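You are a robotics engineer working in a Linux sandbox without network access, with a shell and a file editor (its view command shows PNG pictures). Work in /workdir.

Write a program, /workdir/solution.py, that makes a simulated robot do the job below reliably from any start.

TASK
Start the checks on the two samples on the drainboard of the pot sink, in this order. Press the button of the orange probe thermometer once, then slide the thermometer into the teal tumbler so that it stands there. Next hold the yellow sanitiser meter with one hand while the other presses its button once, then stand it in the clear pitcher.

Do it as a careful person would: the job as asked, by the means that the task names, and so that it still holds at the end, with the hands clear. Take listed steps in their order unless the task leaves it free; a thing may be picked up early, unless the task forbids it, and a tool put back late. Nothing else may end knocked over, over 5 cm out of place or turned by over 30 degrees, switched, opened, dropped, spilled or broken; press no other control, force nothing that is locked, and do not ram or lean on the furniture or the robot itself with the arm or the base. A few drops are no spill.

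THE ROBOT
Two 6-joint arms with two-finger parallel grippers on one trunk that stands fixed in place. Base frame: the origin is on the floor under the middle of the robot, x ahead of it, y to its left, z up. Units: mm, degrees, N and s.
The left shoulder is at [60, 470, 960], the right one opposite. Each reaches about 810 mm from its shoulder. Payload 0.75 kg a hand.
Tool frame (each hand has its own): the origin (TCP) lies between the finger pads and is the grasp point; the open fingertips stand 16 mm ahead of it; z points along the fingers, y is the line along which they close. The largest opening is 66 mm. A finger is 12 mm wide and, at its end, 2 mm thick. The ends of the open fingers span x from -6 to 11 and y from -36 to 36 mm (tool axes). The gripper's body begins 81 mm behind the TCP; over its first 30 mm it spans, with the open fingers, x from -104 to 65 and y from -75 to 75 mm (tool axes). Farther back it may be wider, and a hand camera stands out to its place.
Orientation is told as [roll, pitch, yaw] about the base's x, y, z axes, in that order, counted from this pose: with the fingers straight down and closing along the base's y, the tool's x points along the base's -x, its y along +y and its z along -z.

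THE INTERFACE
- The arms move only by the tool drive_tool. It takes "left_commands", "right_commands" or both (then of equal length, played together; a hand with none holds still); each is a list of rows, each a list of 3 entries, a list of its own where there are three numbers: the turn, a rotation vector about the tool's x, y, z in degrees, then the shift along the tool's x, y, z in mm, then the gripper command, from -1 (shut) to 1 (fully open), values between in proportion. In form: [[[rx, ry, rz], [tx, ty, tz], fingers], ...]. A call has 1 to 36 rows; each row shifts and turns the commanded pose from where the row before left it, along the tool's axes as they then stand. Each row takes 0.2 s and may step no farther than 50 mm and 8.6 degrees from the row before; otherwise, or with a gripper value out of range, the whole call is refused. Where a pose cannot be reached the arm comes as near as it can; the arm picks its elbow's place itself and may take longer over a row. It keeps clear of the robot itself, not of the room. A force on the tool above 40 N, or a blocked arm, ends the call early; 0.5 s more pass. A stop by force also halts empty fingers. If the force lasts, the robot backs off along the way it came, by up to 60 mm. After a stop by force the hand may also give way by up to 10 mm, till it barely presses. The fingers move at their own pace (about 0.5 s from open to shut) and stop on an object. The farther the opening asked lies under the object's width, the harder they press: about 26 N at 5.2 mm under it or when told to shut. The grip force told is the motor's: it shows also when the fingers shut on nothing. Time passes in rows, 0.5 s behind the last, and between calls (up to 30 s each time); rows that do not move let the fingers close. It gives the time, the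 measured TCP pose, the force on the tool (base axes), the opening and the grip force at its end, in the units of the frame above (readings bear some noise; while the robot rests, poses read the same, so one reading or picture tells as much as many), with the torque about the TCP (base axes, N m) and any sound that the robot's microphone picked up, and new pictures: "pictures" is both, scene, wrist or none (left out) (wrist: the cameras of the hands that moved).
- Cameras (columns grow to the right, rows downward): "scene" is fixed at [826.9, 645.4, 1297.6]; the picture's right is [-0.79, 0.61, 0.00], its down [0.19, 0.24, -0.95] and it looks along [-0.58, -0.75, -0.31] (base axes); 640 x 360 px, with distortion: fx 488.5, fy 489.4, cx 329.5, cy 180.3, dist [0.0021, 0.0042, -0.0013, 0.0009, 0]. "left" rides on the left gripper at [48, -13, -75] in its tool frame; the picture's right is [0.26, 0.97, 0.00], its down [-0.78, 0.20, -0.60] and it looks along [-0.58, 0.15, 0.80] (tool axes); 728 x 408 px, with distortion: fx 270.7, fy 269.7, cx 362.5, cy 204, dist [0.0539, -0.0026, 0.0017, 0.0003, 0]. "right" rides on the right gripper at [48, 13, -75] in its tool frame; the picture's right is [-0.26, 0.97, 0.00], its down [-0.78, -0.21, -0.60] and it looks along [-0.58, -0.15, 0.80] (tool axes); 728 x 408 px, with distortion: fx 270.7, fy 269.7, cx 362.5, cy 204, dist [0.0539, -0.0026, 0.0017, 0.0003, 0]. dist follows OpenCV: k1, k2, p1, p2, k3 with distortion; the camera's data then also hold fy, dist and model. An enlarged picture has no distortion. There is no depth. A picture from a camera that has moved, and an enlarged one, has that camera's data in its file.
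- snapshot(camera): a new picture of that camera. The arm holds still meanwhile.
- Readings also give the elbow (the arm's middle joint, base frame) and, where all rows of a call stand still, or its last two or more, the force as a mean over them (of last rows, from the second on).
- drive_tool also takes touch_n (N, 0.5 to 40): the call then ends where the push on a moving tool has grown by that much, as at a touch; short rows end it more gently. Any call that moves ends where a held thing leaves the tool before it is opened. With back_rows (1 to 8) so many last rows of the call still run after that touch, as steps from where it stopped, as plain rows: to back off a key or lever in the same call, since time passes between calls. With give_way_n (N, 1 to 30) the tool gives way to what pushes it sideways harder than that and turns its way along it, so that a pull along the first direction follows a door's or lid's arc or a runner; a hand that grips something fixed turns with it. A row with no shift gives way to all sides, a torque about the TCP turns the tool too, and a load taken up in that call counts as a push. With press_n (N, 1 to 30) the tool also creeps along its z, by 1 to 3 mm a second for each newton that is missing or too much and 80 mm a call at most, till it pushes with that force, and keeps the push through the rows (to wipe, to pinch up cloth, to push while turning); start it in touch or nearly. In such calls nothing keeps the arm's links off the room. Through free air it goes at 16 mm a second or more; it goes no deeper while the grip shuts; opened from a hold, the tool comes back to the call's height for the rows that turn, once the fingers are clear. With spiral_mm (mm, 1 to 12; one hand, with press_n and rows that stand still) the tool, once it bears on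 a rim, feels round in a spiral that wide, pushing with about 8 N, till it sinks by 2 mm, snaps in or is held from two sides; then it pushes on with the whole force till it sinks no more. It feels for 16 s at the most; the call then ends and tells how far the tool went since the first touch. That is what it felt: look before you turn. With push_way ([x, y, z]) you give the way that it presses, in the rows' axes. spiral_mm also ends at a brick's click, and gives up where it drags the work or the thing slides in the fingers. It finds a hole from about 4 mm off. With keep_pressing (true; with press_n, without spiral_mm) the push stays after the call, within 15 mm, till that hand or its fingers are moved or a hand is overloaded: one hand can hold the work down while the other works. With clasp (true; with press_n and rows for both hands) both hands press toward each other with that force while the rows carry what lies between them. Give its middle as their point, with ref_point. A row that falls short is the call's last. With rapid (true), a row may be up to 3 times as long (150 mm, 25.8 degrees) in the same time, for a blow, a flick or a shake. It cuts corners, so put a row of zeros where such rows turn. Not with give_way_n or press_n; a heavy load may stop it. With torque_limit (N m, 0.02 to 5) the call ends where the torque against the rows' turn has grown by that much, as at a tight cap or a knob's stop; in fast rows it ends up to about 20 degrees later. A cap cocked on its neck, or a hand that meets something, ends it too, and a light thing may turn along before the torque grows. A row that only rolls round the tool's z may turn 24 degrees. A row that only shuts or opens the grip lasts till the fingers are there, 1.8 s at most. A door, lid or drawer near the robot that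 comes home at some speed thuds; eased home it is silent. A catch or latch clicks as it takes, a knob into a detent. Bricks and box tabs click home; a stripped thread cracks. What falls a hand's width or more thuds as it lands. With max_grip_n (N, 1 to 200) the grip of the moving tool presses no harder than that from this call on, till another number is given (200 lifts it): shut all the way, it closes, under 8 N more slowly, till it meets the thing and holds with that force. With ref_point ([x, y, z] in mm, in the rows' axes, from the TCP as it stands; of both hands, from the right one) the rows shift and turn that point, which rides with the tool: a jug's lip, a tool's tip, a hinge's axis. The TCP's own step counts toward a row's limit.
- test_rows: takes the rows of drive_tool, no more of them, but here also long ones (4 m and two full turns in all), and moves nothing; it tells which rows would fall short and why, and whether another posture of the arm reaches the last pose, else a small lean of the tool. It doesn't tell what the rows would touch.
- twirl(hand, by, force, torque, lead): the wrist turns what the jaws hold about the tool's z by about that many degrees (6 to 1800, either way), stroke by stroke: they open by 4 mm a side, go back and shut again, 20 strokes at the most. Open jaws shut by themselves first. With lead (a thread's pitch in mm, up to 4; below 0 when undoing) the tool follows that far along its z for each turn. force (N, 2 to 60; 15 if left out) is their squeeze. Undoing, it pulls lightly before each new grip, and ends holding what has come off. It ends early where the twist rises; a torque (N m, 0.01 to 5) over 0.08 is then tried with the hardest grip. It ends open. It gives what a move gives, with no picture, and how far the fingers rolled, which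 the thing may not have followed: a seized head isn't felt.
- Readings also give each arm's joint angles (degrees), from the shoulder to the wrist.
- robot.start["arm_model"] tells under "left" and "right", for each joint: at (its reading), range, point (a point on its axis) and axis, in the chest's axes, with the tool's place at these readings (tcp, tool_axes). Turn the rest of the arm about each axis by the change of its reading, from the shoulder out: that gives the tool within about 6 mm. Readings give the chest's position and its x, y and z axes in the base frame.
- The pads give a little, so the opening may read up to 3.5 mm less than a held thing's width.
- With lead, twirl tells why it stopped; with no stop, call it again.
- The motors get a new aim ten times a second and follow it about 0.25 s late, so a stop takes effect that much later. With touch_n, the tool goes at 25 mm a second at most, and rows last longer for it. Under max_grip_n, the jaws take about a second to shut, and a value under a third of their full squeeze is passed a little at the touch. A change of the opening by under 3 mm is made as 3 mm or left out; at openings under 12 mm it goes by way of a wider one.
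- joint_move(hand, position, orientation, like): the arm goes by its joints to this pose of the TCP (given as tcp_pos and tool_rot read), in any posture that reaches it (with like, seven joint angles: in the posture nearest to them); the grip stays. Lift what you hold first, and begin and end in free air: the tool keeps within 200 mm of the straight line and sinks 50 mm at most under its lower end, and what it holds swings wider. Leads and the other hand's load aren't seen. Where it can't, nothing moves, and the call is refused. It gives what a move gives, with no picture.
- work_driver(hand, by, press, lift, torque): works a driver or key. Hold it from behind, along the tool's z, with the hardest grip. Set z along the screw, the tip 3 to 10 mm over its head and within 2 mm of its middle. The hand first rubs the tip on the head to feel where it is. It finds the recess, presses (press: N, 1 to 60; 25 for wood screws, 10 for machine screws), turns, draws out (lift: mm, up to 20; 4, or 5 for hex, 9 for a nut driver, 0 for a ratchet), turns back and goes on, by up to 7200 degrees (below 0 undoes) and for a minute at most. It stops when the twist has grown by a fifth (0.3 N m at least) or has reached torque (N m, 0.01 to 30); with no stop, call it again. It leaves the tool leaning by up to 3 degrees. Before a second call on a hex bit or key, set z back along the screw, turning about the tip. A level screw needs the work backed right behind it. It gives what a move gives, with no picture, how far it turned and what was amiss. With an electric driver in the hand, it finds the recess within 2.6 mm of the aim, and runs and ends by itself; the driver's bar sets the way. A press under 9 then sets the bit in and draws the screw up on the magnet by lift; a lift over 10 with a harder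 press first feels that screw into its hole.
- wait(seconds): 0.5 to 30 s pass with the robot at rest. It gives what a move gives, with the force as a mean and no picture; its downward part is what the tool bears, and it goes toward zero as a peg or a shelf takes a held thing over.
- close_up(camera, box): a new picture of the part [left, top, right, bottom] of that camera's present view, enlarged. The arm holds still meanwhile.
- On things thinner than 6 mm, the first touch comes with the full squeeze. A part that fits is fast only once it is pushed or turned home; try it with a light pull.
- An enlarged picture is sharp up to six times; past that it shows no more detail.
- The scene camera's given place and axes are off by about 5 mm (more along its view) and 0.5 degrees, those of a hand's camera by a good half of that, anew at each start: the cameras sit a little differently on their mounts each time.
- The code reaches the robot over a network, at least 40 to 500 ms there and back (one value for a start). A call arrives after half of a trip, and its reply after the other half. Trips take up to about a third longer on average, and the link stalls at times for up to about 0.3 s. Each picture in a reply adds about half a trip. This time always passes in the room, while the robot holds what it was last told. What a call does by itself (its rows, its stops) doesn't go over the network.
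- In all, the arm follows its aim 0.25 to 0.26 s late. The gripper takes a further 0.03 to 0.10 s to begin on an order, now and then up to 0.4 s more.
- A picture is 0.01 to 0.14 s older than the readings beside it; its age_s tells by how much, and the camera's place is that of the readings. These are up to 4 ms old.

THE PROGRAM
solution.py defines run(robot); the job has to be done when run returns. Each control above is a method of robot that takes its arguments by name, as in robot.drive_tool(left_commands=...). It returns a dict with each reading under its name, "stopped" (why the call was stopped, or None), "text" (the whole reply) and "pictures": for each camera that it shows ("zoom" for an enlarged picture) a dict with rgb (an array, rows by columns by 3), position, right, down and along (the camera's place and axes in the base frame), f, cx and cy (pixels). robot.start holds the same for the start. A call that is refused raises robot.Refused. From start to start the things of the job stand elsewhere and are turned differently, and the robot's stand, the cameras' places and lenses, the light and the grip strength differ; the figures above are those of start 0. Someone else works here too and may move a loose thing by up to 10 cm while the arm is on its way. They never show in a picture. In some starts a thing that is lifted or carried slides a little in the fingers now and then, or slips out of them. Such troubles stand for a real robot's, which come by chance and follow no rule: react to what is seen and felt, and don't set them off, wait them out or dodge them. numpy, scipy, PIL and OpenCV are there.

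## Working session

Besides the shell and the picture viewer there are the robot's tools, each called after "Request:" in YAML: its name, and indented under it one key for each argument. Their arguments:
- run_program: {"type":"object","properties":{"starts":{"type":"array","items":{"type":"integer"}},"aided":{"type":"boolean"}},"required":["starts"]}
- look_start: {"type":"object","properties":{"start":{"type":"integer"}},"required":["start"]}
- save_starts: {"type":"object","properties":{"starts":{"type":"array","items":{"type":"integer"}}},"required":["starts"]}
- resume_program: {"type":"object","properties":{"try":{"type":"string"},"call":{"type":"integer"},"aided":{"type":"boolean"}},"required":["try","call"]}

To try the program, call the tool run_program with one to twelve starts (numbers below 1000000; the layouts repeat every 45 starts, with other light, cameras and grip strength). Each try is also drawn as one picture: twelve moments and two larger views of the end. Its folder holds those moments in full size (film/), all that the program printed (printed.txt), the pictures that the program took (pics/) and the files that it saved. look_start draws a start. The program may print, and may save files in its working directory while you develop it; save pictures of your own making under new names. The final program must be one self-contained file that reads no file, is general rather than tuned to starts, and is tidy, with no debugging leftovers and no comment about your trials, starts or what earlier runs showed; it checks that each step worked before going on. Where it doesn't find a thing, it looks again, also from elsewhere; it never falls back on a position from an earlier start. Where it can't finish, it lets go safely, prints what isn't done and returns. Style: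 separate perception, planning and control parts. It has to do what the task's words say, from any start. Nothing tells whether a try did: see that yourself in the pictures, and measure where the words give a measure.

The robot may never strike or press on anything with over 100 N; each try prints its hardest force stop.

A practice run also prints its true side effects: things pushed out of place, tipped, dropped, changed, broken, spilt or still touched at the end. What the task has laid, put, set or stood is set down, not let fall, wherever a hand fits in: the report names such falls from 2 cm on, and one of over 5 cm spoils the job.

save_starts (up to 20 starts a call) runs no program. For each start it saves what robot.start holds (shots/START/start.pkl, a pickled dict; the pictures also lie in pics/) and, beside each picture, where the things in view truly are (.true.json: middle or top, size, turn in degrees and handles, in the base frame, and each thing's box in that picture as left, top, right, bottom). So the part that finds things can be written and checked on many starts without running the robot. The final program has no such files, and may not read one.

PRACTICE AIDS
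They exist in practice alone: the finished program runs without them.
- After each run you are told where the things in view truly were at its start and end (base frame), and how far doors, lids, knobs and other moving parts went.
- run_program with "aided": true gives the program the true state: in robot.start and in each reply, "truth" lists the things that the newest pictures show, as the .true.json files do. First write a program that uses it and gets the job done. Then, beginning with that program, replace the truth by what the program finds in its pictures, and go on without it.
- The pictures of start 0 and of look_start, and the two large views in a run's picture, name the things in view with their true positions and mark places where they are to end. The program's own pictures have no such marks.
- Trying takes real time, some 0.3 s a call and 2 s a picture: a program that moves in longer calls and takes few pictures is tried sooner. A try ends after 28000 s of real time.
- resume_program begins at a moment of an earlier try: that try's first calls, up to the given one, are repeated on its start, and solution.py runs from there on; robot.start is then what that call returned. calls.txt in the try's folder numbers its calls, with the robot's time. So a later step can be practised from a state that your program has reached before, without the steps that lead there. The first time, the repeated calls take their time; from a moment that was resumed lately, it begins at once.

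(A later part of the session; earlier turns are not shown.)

View /workdir/dev/scenes0.png

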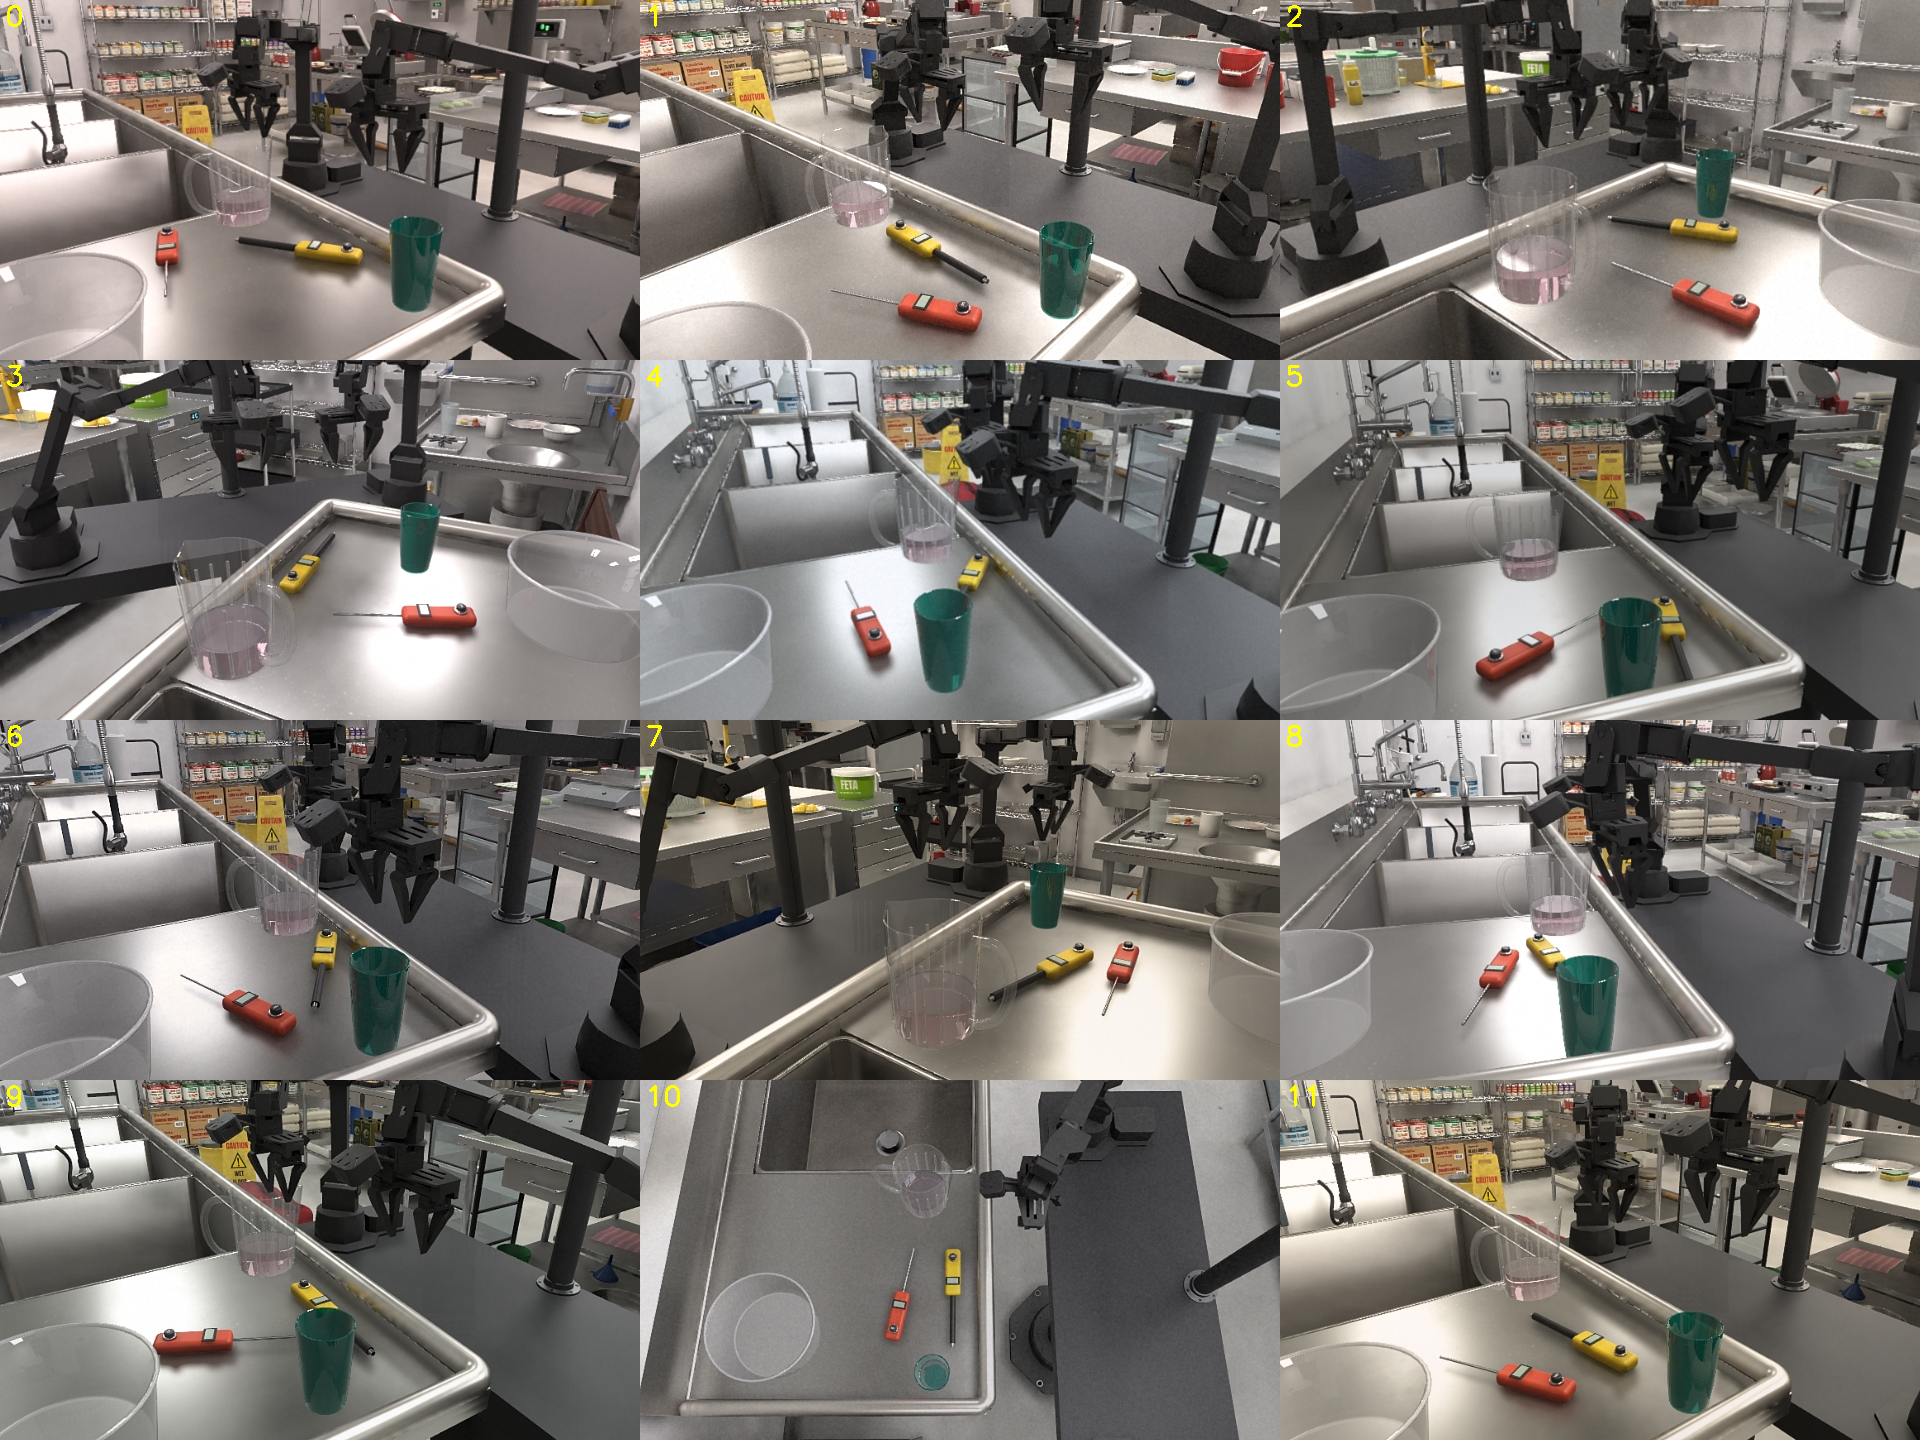

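View /workdir/dev/scenes1.png

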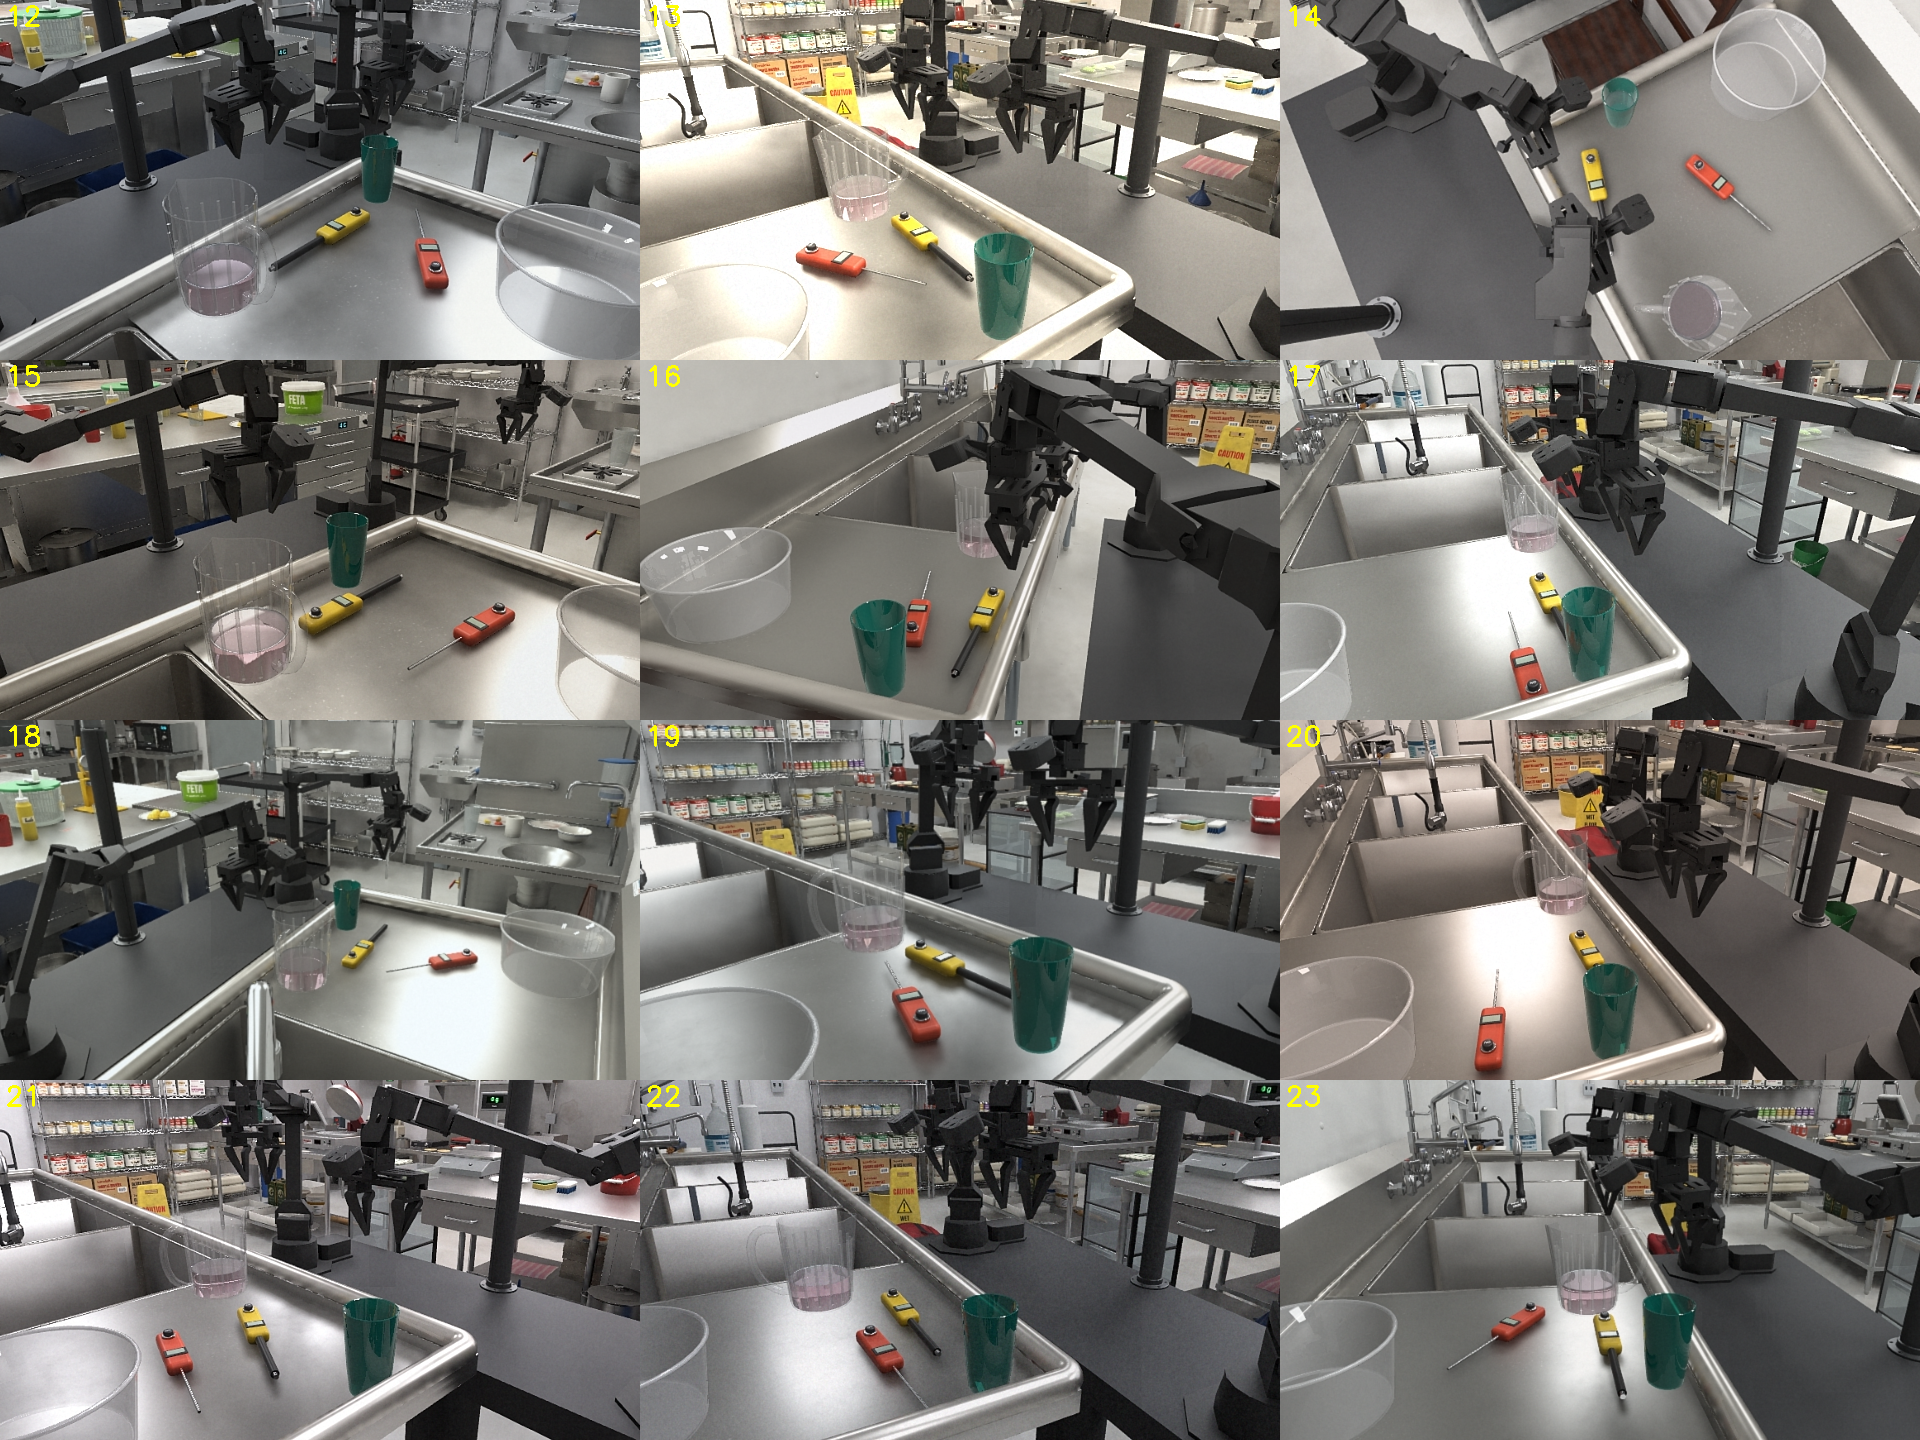

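View /workdir/dev/scenes2.png

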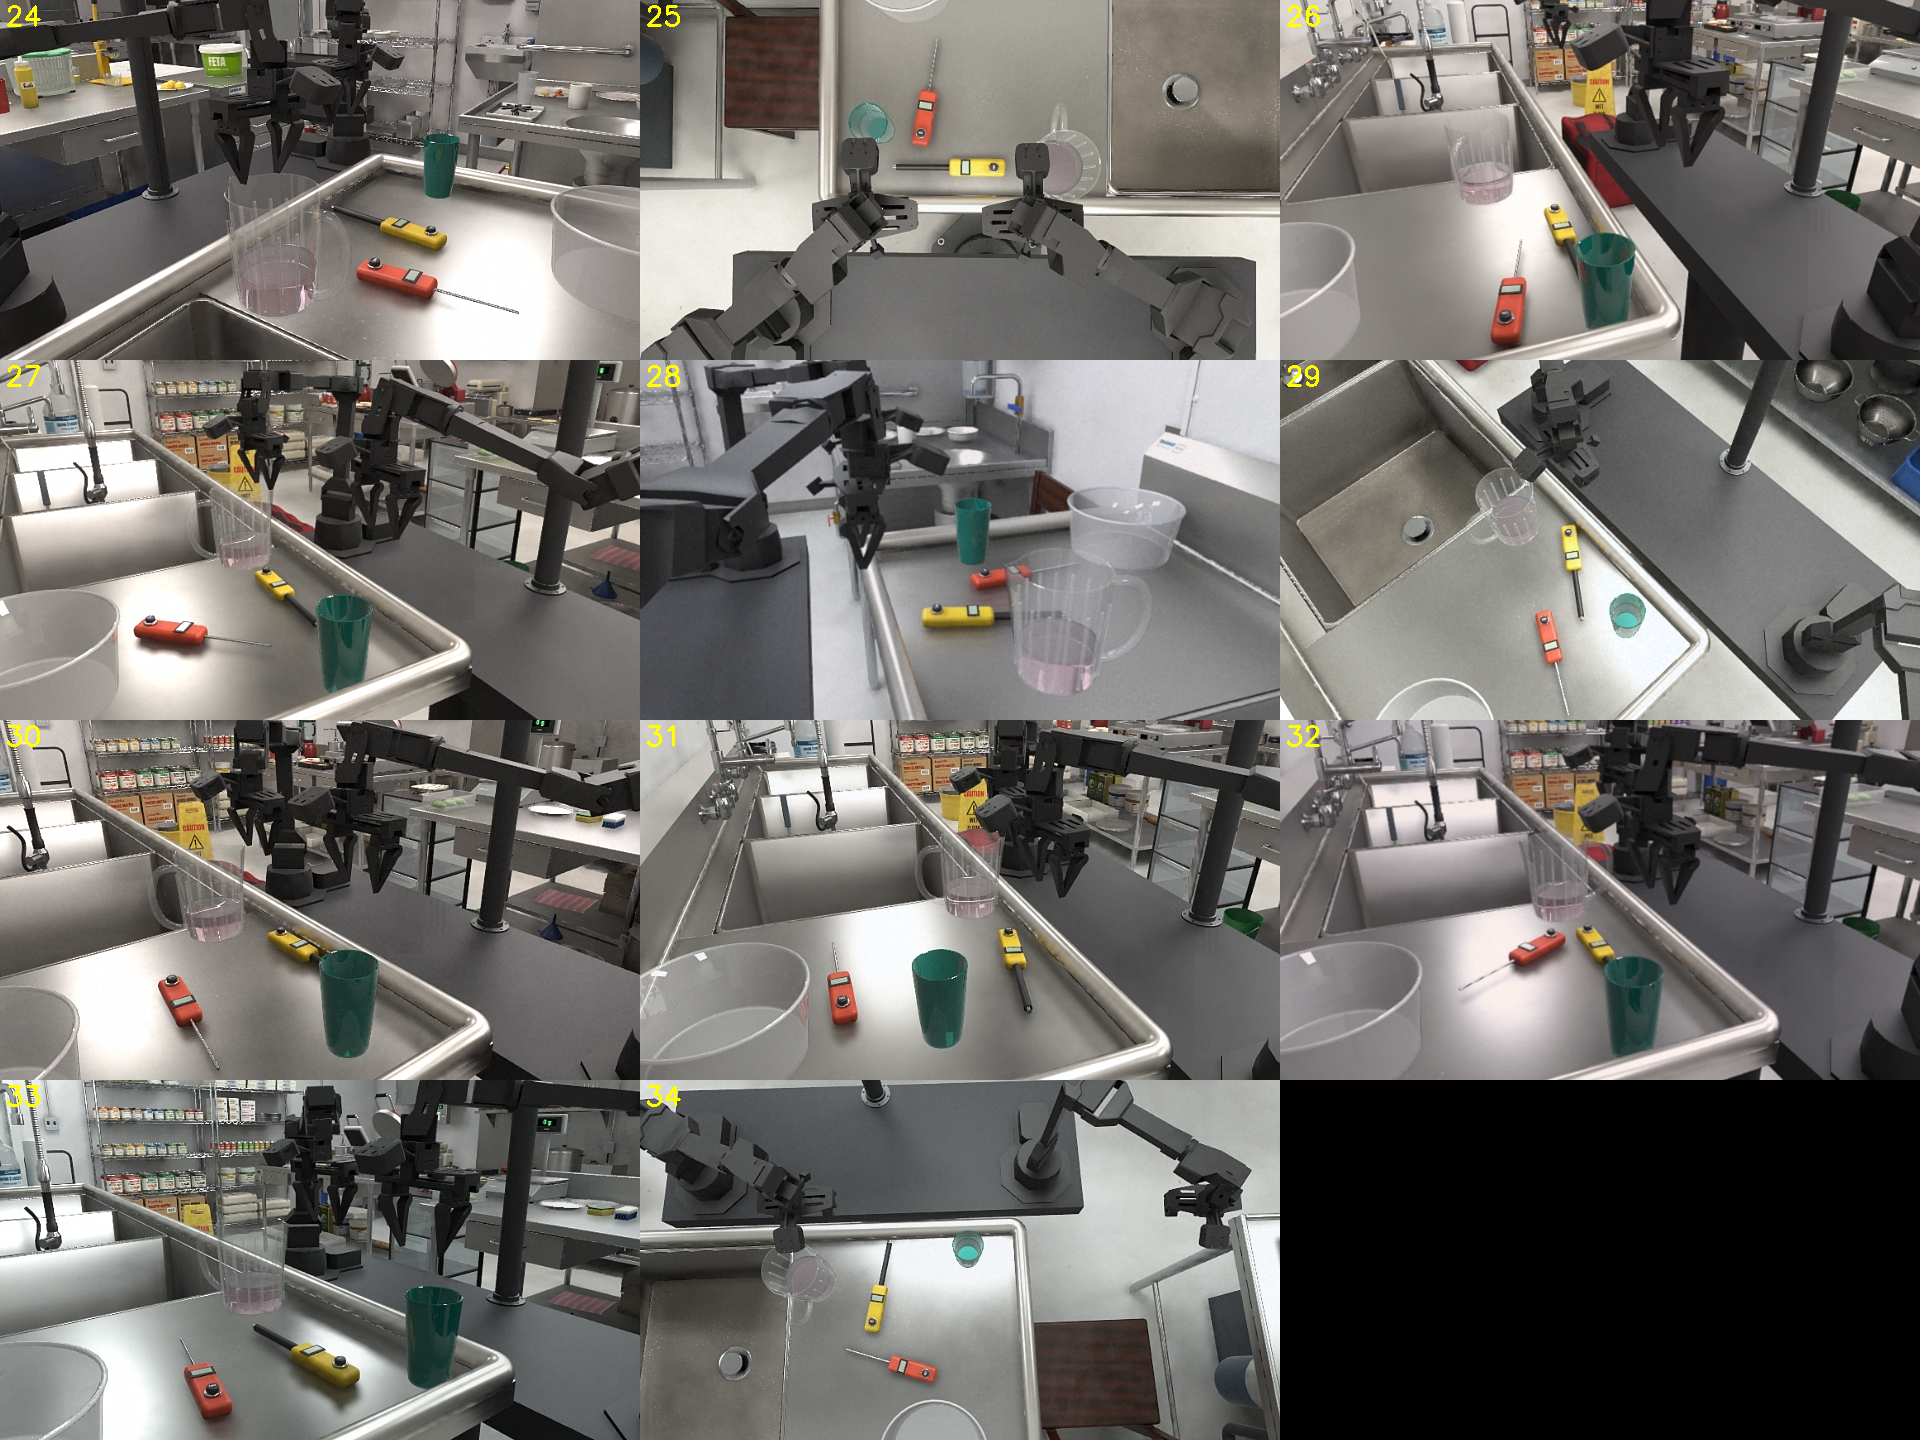

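```bash
cd /workdir; cat > dev/xlib.py <<'E'
import numpy as np, pickle, time
from scipy.spatial.transform import Rotation as Rot
R0=np.diag([-1.,1,-1])
def rpy2R(a): return Rot.from_euler('xyz',a,degrees=True).as_matrix()@R0
def R2rpy(R): return Rot.from_matrix(R@R0).as_euler('xyz',degrees=True)
def rv(v): return Rot.from_rotvec(np.array(v,float),degrees=True).as_matrix()
def lg(R): return Rot.from_matrix(R).as_rotvec(degrees=True)
class X:
    def __init__(s,robot):
        s.r=robot; s.last=dict(robot.start); s.log=[('start',robot.start)]; s.g={'left':1.,'right':1.}
    def pose(s,h): return np.array(s.last[h+'_tcp_pos']),rpy2R(s.last[h+'_tool_rot'])
    def note(s,tag,o,h=None):
        s.last.update({k:v for k,v in o.items() if k!='pictures'}); s.log.append((tag,o))
        if h: print(tag,o.get('clock'),o.get(h+'_tcp_pos'),o.get(h+'_tool_rot'),'F',o.get(h+'_force'),'w',o.get(h+'_gripper_width'),o.get(h+'_gripper_force'),o['stopped'],[ (k,o[k]) for k in o if 'sound' in k or 'hear' in k])
        return o
    def rows(s,p0,Ra,p1,Rb,g,step=25,turn=6):
        w=lg(Ra.T@Rb); n=int(max(1,np.ceil(np.linalg.norm(p1-p0)/step),np.ceil(np.linalg.norm(w)/turn)))
        out=[]
        for i in range(n):
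            Ri=Ra@rv(w*i/n); out.append([list(map(float,w/n)),list(map(float,Ri.T@(p1-p0)/n)),float(g)])
        return out
    def go(s,h,p,R=None,g=None,tag='go',step=25,turn=6,**kw):
        p0,Ra=s.pose(h); R=Ra if R is None else R
        if g is not None: s.g[h]=g
        rows=s.rows(p0,Ra,np.array(p,float),R,s.g[h],step,turn)
        for i in range(0,len(rows),36):
            o=s.note(tag,s.r.drive_tool(**{h+'_commands':rows[i:i+36]},**kw),h)
        return o
    def rel(s,h,d,tag='rel',n=1,**kw):
        p0,Ra=s.pose(h)
        return s.note(tag,s.r.drive_tool(**{h+'_commands':[[[0,0,0],list(map(float,Ra.T@np.array(d,float)/n)),s.g[h]]]*n},**kw),h)
    def grip(s,h,g,n=1,**kw):
        s.g[h]=g
        return s.note('grip',s.r.drive_tool(**{h+'_commands':[[[0,0,0],[0,0,0],g]]*n},**kw),h)
    def snap(s,c,tag='snap'): return s.note(tag,s.r.snapshot(camera=c))
    def zoom(s,c,box,tag='zoom'): return s.note(tag,s.r.close_up(camera=c,box=[int(b) for b in box]))
    def thing(s,n):
        for tag,o in s.log[::-1]:
            t=o.get('truth')
            if t:
                if isinstance(t,dict): t=t.get('things',t)
                for x in t:
                    if x['name']==n: return x
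    def save(s): pickle.dump(s.log,open('log.pkl','wb'))
def proj(c,P):
    d=np.array(P,float)-c['position']; z=d@c['along']
    return np.array([c['cx']+c['f']*(d@c['right'])/z,c['cy']+c['f']*(d@c['down'])/z])
E
cat > dev/e1.py <<'E'
def run(robot):
    x=X(robot)
    print(type(robot.start['truth']), str(robot.start['truth'])[:600])
    import os; print(os.getcwd())
    try:
        sc=robot.start['pictures']['scene']
        for n in ['probe thermometer','sanitiser meter','tumbler','pitcher']:
            t=x.thing(n); u=proj(sc,t['centre']); x.zoom('scene',[u[0]-80,u[1]-60,u[0]+80,u[1]+60],'z_'+n)
        k=np.array(x.thing('probe thermometer on key')['centre']); h='left'
        x.grip(h,1); x.grip(h,1)
        R=rv([0,-12,0])@R0
        x.go(h,[305,120,1120],R0)
        o=x.go(h,k+[-20,-20,200],R); print(o['text'])
        o=x.go(h,k+[-20,-20,200],R,pictures='wrist')
        x.go(h,k+[-10,0,100],R); x.go(h,k+[-10,0,100],R,pictures='both')
        x.go(h,k+[0,0,50],R,g=-1); x.go(h,k+[0,0,50],R,pictures='both')
        x.zoom('left',[262,60,462,260])
        x.go(h,k+[0,0,30],R,pictures='wrist')
        for i in range(16):
            o=x.rel(h,[0,0,-2],pictures='wrist' if i%3==2 else 'none')
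            print('   key',x.thing('probe thermometer on key')['now'])
            if o['stopped']: break
        print(o['text'])
        o=x.rel(h,[0,0,60],n=3,pictures='both');print(o['text'])
        x.zoom('left',[212,40,512,340])
    finally: x.save()
E
cat dev/xlib.py dev/e1.py > solution.py
```

```text
(no output)
```

Request:
run_program:
  starts: [4]
  aided: true

```text
start 4: the program ran to its end; ended at 26 s after 33 calls; force stops 0; side effects: none; picture: runs/003_start4/film.png
truly, at the start (base frame, mm): probe thermometer on key middle [548.0, 145.0, 922.0], slid to -0.0 (shut 0.0, open 4.0); probe thermometer middle [557.0, 53.0, 904.0], turned 5.0 degrees; teal cup top [471.0, 249.0, 897.0], turned -35.0 degrees; sanitiser meter middle [361.0, 42.0, 904.0], turned 143.0 degrees; sanitiser meter on key middle [303.0, -35.0, 922.0], slid to -0.0 (shut 0.0, open 4.0); pitcher middle [412.0, -143.0, 977.0], turned 0.0 degrees; tumbler middle [471.0, 249.0, 956.0], turned -35.0 degrees
truly, at the end (base frame, mm): probe thermometer on key middle [549.0, 144.0, 922.0], slid to -0.0 (shut 0.0, open 4.0); probe thermometer middle [557.0, 52.0, 904.0], turned 5.0 degrees; teal cup top [471.0, 249.0, 897.0], turned -35.0 degrees; sanitiser meter middle [361.0, 42.0, 904.0], turned 143.0 degrees; sanitiser meter on key middle [303.0, -35.0, 922.0], slid to -0.0 (shut 0.0, open 4.0); tumbler middle [471.0, 249.0, 956.0], turned -35.0 degrees; pitcher middle [412.0, -143.0, 977.0], turned 0.0 degrees; round tub middle [800.0, 167.0, 947.0], turned -90.0 degrees
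truly, parts that move: probe thermometer on key slides from 0 (shut) to 4 (open) mm: -0 at the start, -0 to 4 on the way, -0 at the end; sanitiser meter on key slides from 0 (shut) to 4 (open) mm: -0 at the start, -0 to -0 on the way, -0 at the end
 [-0.6, -12.7, 0.4] F [28.4, -20.5, 5.8] w 0.0 25.1 None []
   key 1.2
rel 18.8 [550.6, 145.5, 943.4] [-0.6, -12.7, 0.4] F [21.4, -14.8, 5.5] w 0.0 25.5 None []
   key 1.2
rel 19.6 [550.6, 145.7, 941.6] [-0.7, -12.8, 0.4] F [27.4, -19.0, 5.6] w 0.0 25.3 None [('heard', 'click')]
   key 2.7
rel 20.4 [550.7, 145.6, 941.6] [-0.7, -12.8, 0.4] F [22.7, -16.1, 6.6] w 0.0 25.6 None []
   key 2.7
rel 21.1 [551.0, 145.4, 940.9] [-0.8, -12.9, 0.4] F [23.0, -18.4, 6.9] w 0.0 25.8 None []
   key 3.7
rel 22.0 [550.9, 145.4, 940.5] [-0.9, -13.2, 0.4] F [24.8, -17.8, 8.6] w 0.0 25.7 None []
   key 4.0
rel 22.7 [551.2, 145.2, 940.6] [-1.0, -13.3, 0.4] F [18.7, -14.3, 7.5] w 0.0 25.4 None []
   key 4.0
rel 23.5 [551.2, 145.2, 940.5] [-1.2, -13.5, 0.5] F [23.2, -16.6, 10.6] w 0.0 25.2 None []
   key 4.0
rel 24.3 [551.3, 145.2, 940.4] [-1.2, -13.5, 0.6] F [20.6, -15.1, 11.2] w 0.0 25.5 None []
   key 4.0
clock: 24.3
left_tcp_pos: [551.3, 145.2, 940.4]
left_tool_rot: [-1.2, -13.5, 0.6]
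left_force: [20.6, -15.1, 11.2]
left_wrist_torque: [0.17, 0.53, 0.0]
left_gripper_width: 0.0
left_gripper_force: 25.5
left_joint angles: [35.8, 43.1, 0.0, 47.7, -7.1, 77.6, 37.0]
left_elbow: [261.0, 325.0, 1139.0]
right_tcp_pos: [284.0, -61.3, 1081.7]
right_tool_rot: [-0.6, 0.4, 0.1]
right_force: [0.1, 0.6, -0.7]
right_wrist_torque: [-0.13, -0.02, -0.04]
right_gripper_width: 66.0
right_gripper_force: 0.1
right_joint angles: [61.3, 24.3, 0.0, 51.7, 0.1, 104.7, 61.2]
right_elbow: [145.0, -314.0, 1209.1]
left joints allow a turn about the tool's z of: [210.0, -130.0]
chest position: [-0.3, 0.1, 959.9]
chest axes: [[1.0, 0.0, 0.0002], [0.0, 1.0, 0.0], [-0.0002, 0.0, 1.0]]
rel 25.5 [549.6, 147.0, 1002.1] [-1.5, -14.1, 1.0] F [-25.8, 18.5, -9.8] w 0.0 25.6 None []
clock: 25.5
left_tcp_pos: [549.6, 147.0, 1002.1]
left_tool_rot: [-1.5, -14.1, 1.0]
left_force: [-25.8, 18.5, -9.8]
left_wrist_torque: [-0.1, -0.3, 0.03]
left_gripper_width: 0.0
left_gripper_force: 25.6
left_joint angles: [35.8, 43.6, 0.0, 35.0, -7.1, 89.2, 35.9]
left_elbow: [263.2, 324.0, 1135.9]
right_tcp_pos: [284.0, -61.3, 1081.7]
right_tool_rot: [-0.6, 0.4, 0.1]
right_force: [0.7, 0.2, 0.2]
right_wrist_torque: [-0.1, 0.0, -0.02]
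right_gripper_width: 66.0
right_gripper_force: 0.1
right_joint angles: [61.3, 24.3, 0.0, 51.7, 0.1, 104.7, 61.2]
right_elbow: [145.0, -314.0, 1209.1]
left joints allow a turn about the tool's z of: [210.0, -140.0]
chest position: [-0.1, 0.1, 959.9]
chest axes: [[1.0, 0.0, 0.0], [0.0, 1.0, 0.0], [0.0, 0.0, 1.0]]
```

```bash
cd /workdir; ls runs/003_start4 runs/003_start4/pics runs/003_start4/film; cat runs/003_start4/printed.txt | head -60 | cut -c1-400
```

```text
runs/003_start4:
calls.txt
film
film.png
log.pkl
pics
printed.txt
solution.py

runs/003_start4/film:
00_0s.png
01_5s.png
02_5s.png
03_9s.png
04_11s.png
05_11s.png
06_16s.png
07_16s.png
08_22s.png
09_25s.png
10_25s.png
11_26s.png

runs/003_start4/pics:
000_left.json
000_left.png
000_right.json
000_right.png
000_scene.json
000_scene.png
001_zoom.json
001_zoom.png
002_zoom.json
002_zoom.png
003_zoom.json
003_zoom.png
004_zoom.json
004_zoom.png
009_left.json
009_left.png
012_left.json
012_left.png
012_scene.json
012_scene.png
014_left.json
014_left.png
014_scene.json
014_scene.png
015_zoom.json
015_zoom.png
016_left.json
016_left.png
019_left.json
019_left.png
022_left.json
022_left.png
026_left.json
026_left.png
029_left.json
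029_left.png
033_left.json
033_left.png
035_left.json
035_left.png
035_scene.json
035_scene.png
036_zoom.json
036_zoom.png
<class 'list'> [{'name': 'probe thermometer on key', 'centre': [548.0, 145.0, 922.0], 'moves': 'slides', 'axis': [0.0, 0.0, -1.0], 'now': -0.0, 'shut_open': [0.0, 4.0]}, {'name': 'probe thermometer', 'centre': [557.0, 53.0, 904.0], 'size': [38.0, 235.0, 22.0], 'yaw': 5.0, 'tilt': 0, 'foot_top_z': [893.0, 915.0]}, {'name': 'teal cup', 'top': [471.0, 249.0, 897.0], 'size': [39.0, 39.0], 'yaw': -35.0
/workdir/runs/003_start4
grip 1.2 [305.8, 178.8, 1083.8] [0.4, 0.4, -0.1] F [-2.2, 3.6, -3.1] w 66.0 0.0 None []
grip 1.9 [305.9, 178.8, 1083.9] [0.4, 0.4, -0.1] F [-2.2, 2.6, -2.9] w 66.0 0.0 None []
go 3.1 [304.3, 121.6, 1121.8] [-0.1, -0.1, 0.0] F [-10.9, 16.7, -13.6] w 66.0 0.0 None []
go 4.7 [420.5, 119.9, 1122.3] [-0.3, -6.2, 0.0] F [-7.9, 8.4, -5.7] w 66.0 0.1 None []
clock: 4.7
left_tcp_pos: [420.5, 119.9, 1122.3]
left_tool_rot: [-0.3, -6.2, 0.0]
left_force: [-7.9, 8.4, -5.7]
left_wrist_torque: [-0.32, -0.14, -0.04]
left_gripper_width: 66.0
left_gripper_force: 0.1
left_joint angles: [45.9, 40.2, 0.0, 15.2, -4.9, 120.0, 43.2]
left_elbow: [227.0, 298.3, 1150.9]
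left hand out of reach, approached as far as the arm can: row 5 (row 5: the arm is stretched; short by 7.0 mm and 0.0 degrees)
right_tcp_pos: [283.7, -61.3, 1081.8]
right_tool_rot: [-0.7, 0.4, 0.1]
right_force: [1.1, 2.5, 2.0]
right_wrist_torque: [-0.22, 0.05, -0.05]
right_gripper_width: 66.0
right_gripper_force: 0.0
right_joint angles: [61.3, 24.3, 0.0, 51.7, 0.1, 104.8, 61.2]
right_elbow: [145.0, -314.0, 1209.1]
left joints allow a turn about the tool's z of: [210.0, -130.0]
chest position: [-0.1, 0.1, 959.9]
chest axes: [[1.0, 0.0, 0.0], [0.0, 1.0, 0.0], [0.0, 0.0, 1.0]]
go 5.5 [422.1, 121.7, 1122.5] [-0.3, -6.3, 0.0] F [-5.6, 5.3, -0.8] w 66.0 0.0 None []
go 7.9 [540.4, 146.4, 1016.2] [0.1, -11.7, 0.0] F [-6.9, 4.7, -2.8] w 66.0 0.2 None []
go 8.6 [538.6, 146.8, 1025.3] [0.1, -12.0, 0.2] F [2.0, -0.3, 3.6] w 66.0 0.0 None []
go 9.9 [546.4, 143.3, 954.5] [1.0, -10.7, -0.4] F [27.6, -21.8, 5.9] w 0.0 25.4 None []
go 10.6 [546.9, 143.5, 965.9] [0.4, -11.6, -0.3] F [9.5, -7.8, -3.5] w 0.0 25.1 None []
go 11.6 [548.9, 145.4, 954.8] [-0.1, -12.1, 0.1] F [29.9, -21.6, 4.8] w 0.0 25.6 None []
rel 12.4 [549.8, 145.3, 955.3] [-0.3, -12.4, 0.2] F [27.4, -21.1, 5.8] w 0.0 25.3 None []
   key -0.0
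rel 13.2 [550.5, 145.7, 954.5] [-0.4, -12.5, 0.3] F [18.9, -13.9, 1.7] w 0.0 25.4 None []
   key -0.0
rel 14.0 [550.8, 145.4, 954.0] [-0.5, -12.6, 0.3] F [25.2, -20.2, 5.4] w 0.0 25.4 None []
   key -0.0
rel 14.8 [550.4, 145.9, 949.8] [-0.4, -12.5, 0.3] F [26.8, -18.8, 6.1] w 0.0 25.4 None []
   key -0.0
rel 15.6 [550.7, 145.7, 949.9] [-0.5, -12.6, 0.3] F [23.8, -16.3, 5.1] w 0.0 25.1 None []
   key -0.0
rel 16.5 [550.4, 145.9, 946.4] [-0.4, -12.5, 0.3] F [25.8, -19.0, 4.0] w 0.0 25.4 None []
   key -0.0
rel 17.3 [550.7, 145.4, 945.2] [-0.5, -12.6, 0.3] F [25.9, -19.3, 4.4] w 0.0 26.1 None []
   key -0.0
rel 18.1 [550.6, 145.5, 943.3] [-0.6, -12.7, 0.4] F [28.4, -20.5, 5.8] w 0.0 25.1 None []
   key 1.2
rel 18.8 [550.6, 145.5, 943.4] [-0.6, -12.7, 0.4] F [21.4, -14.8, 5.5] w 0.0 25.5 None []
   key 1.2
rel 19.6 [550.6, 145.7, 941.6] [-0.7, -12.8, 0.4] F [27.4, -19.0, 5.6] w 0.0 25.3 None [('heard', 'click')]
   key 2.7
rel 20.4 [550.7, 145.6, 941.6] [-0.7, -12.8, 0.4] F [22.7, -16.1, 6.6] w 0.0 25.6 None []
   key 2.7
rel 21.1 [551.0, 145.4, 940.9] [-0.8, -12.9, 0.4] F [23.0, -18.4, 6.9] w 0.0 25.8 None []
   key 3.7
rel 22.0 [550.9, 145.4, 940.5] [-0.9, -13.2, 0.4] F [24.8, -17.8, 8.6] w 0.0 25.7 None []
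   key 4.0
rel 22.7 [551.2, 145.2, 940.6] [-1.0, -13.3, 0.4] F [18.7, -14.3, 7.5] w 0.0 25.4 None []
```

View /workdir/runs/003_start4/film.png

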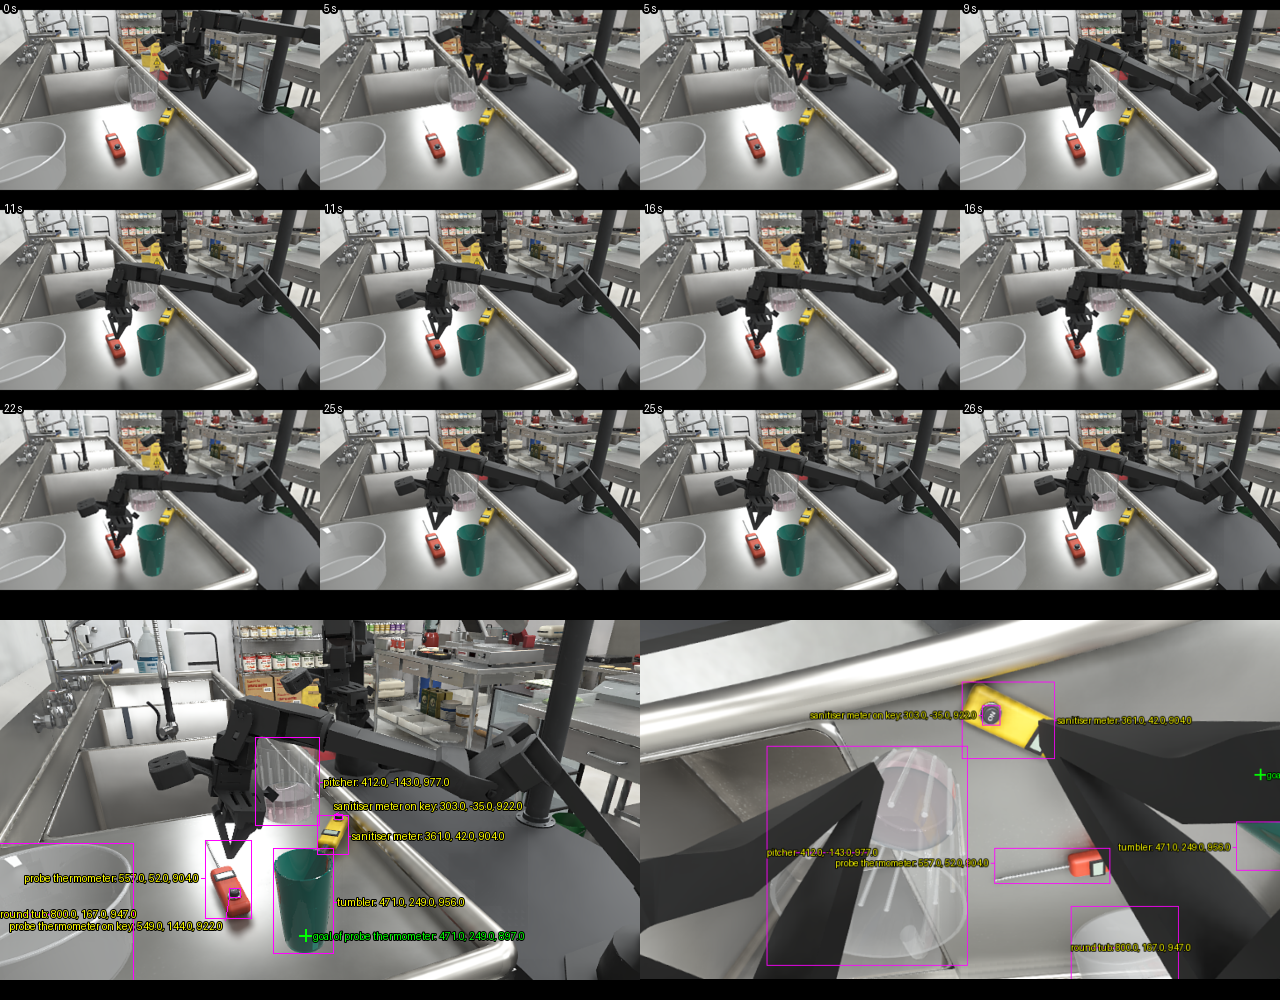

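```bash
cd /workdir; cat > dev/mont.py <<'E'
import sys,cv2,numpy as np
def mont(files,out,cols=2,w=None):
    ims=[cv2.imread(f) if isinstance(f,str) else f for f in files]
    if w: ims=[cv2.resize(i,(w,int(i.shape[0]*w/i.shape[1])),interpolation=cv2.INTER_AREA) for i in ims]
    H=max(i.shape[0] for i in ims); W=max(i.shape[1] for i in ims)
    rows=(len(ims)+cols-1)//cols; M=np.zeros((rows*H,cols*W,3),np.uint8)
    for k,i in enumerate(ims): M[k//cols*H:k//cols*H+i.shape[0],k%cols*W:k%cols*W+i.shape[1]]=i
    cv2.imwrite(out,M)
if __name__=='__main__': mont(sys.argv[3:],sys.argv[1],int(sys.argv[2]))
E
cd runs/003_start4/pics; cat 001_zoom.json; python3 ../../../dev/mont.py /workdir/dev/m.png 2 001_zoom.png 002_zoom.png 003_zoom.png 004_zoom.png;  python3 ../../../dev/mont.py /workdir/dev/m2.png 2 012_left.png 014_left.png 029_left.png 035_left.png 015_zoom.png 036_zoom.png; cat 015_zoom.json; python3 -c "
import cv2
for f in ['001_zoom.png','015_zoom.png','036_zoom.png']: print(cv2.imread(f).shape)"
```

```text
{"position": [615.1, 707.9, 1324.3], "right": [-0.9308, 0.3656, 0.0], "down": [0.1512, 0.3849, -0.9105], "along": [-0.3329, -0.8475, -0.4135], "f": 1299.2, "cx": 643.9, "cy": -31.9, "age_s": 0.09}{"position": [483.7, 130.0, 1030.0], "right": [-0.2465, 0.9681, -0.0452], "down": [0.6413, 0.1979, 0.7413], "along": [0.7266, 0.1538, -0.6697], "f": 556.4, "cx": 364.9, "cy": 293.4, "age_s": 0.101}(358, 640, 3)
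(409, 728, 3)
(409, 728, 3)
```

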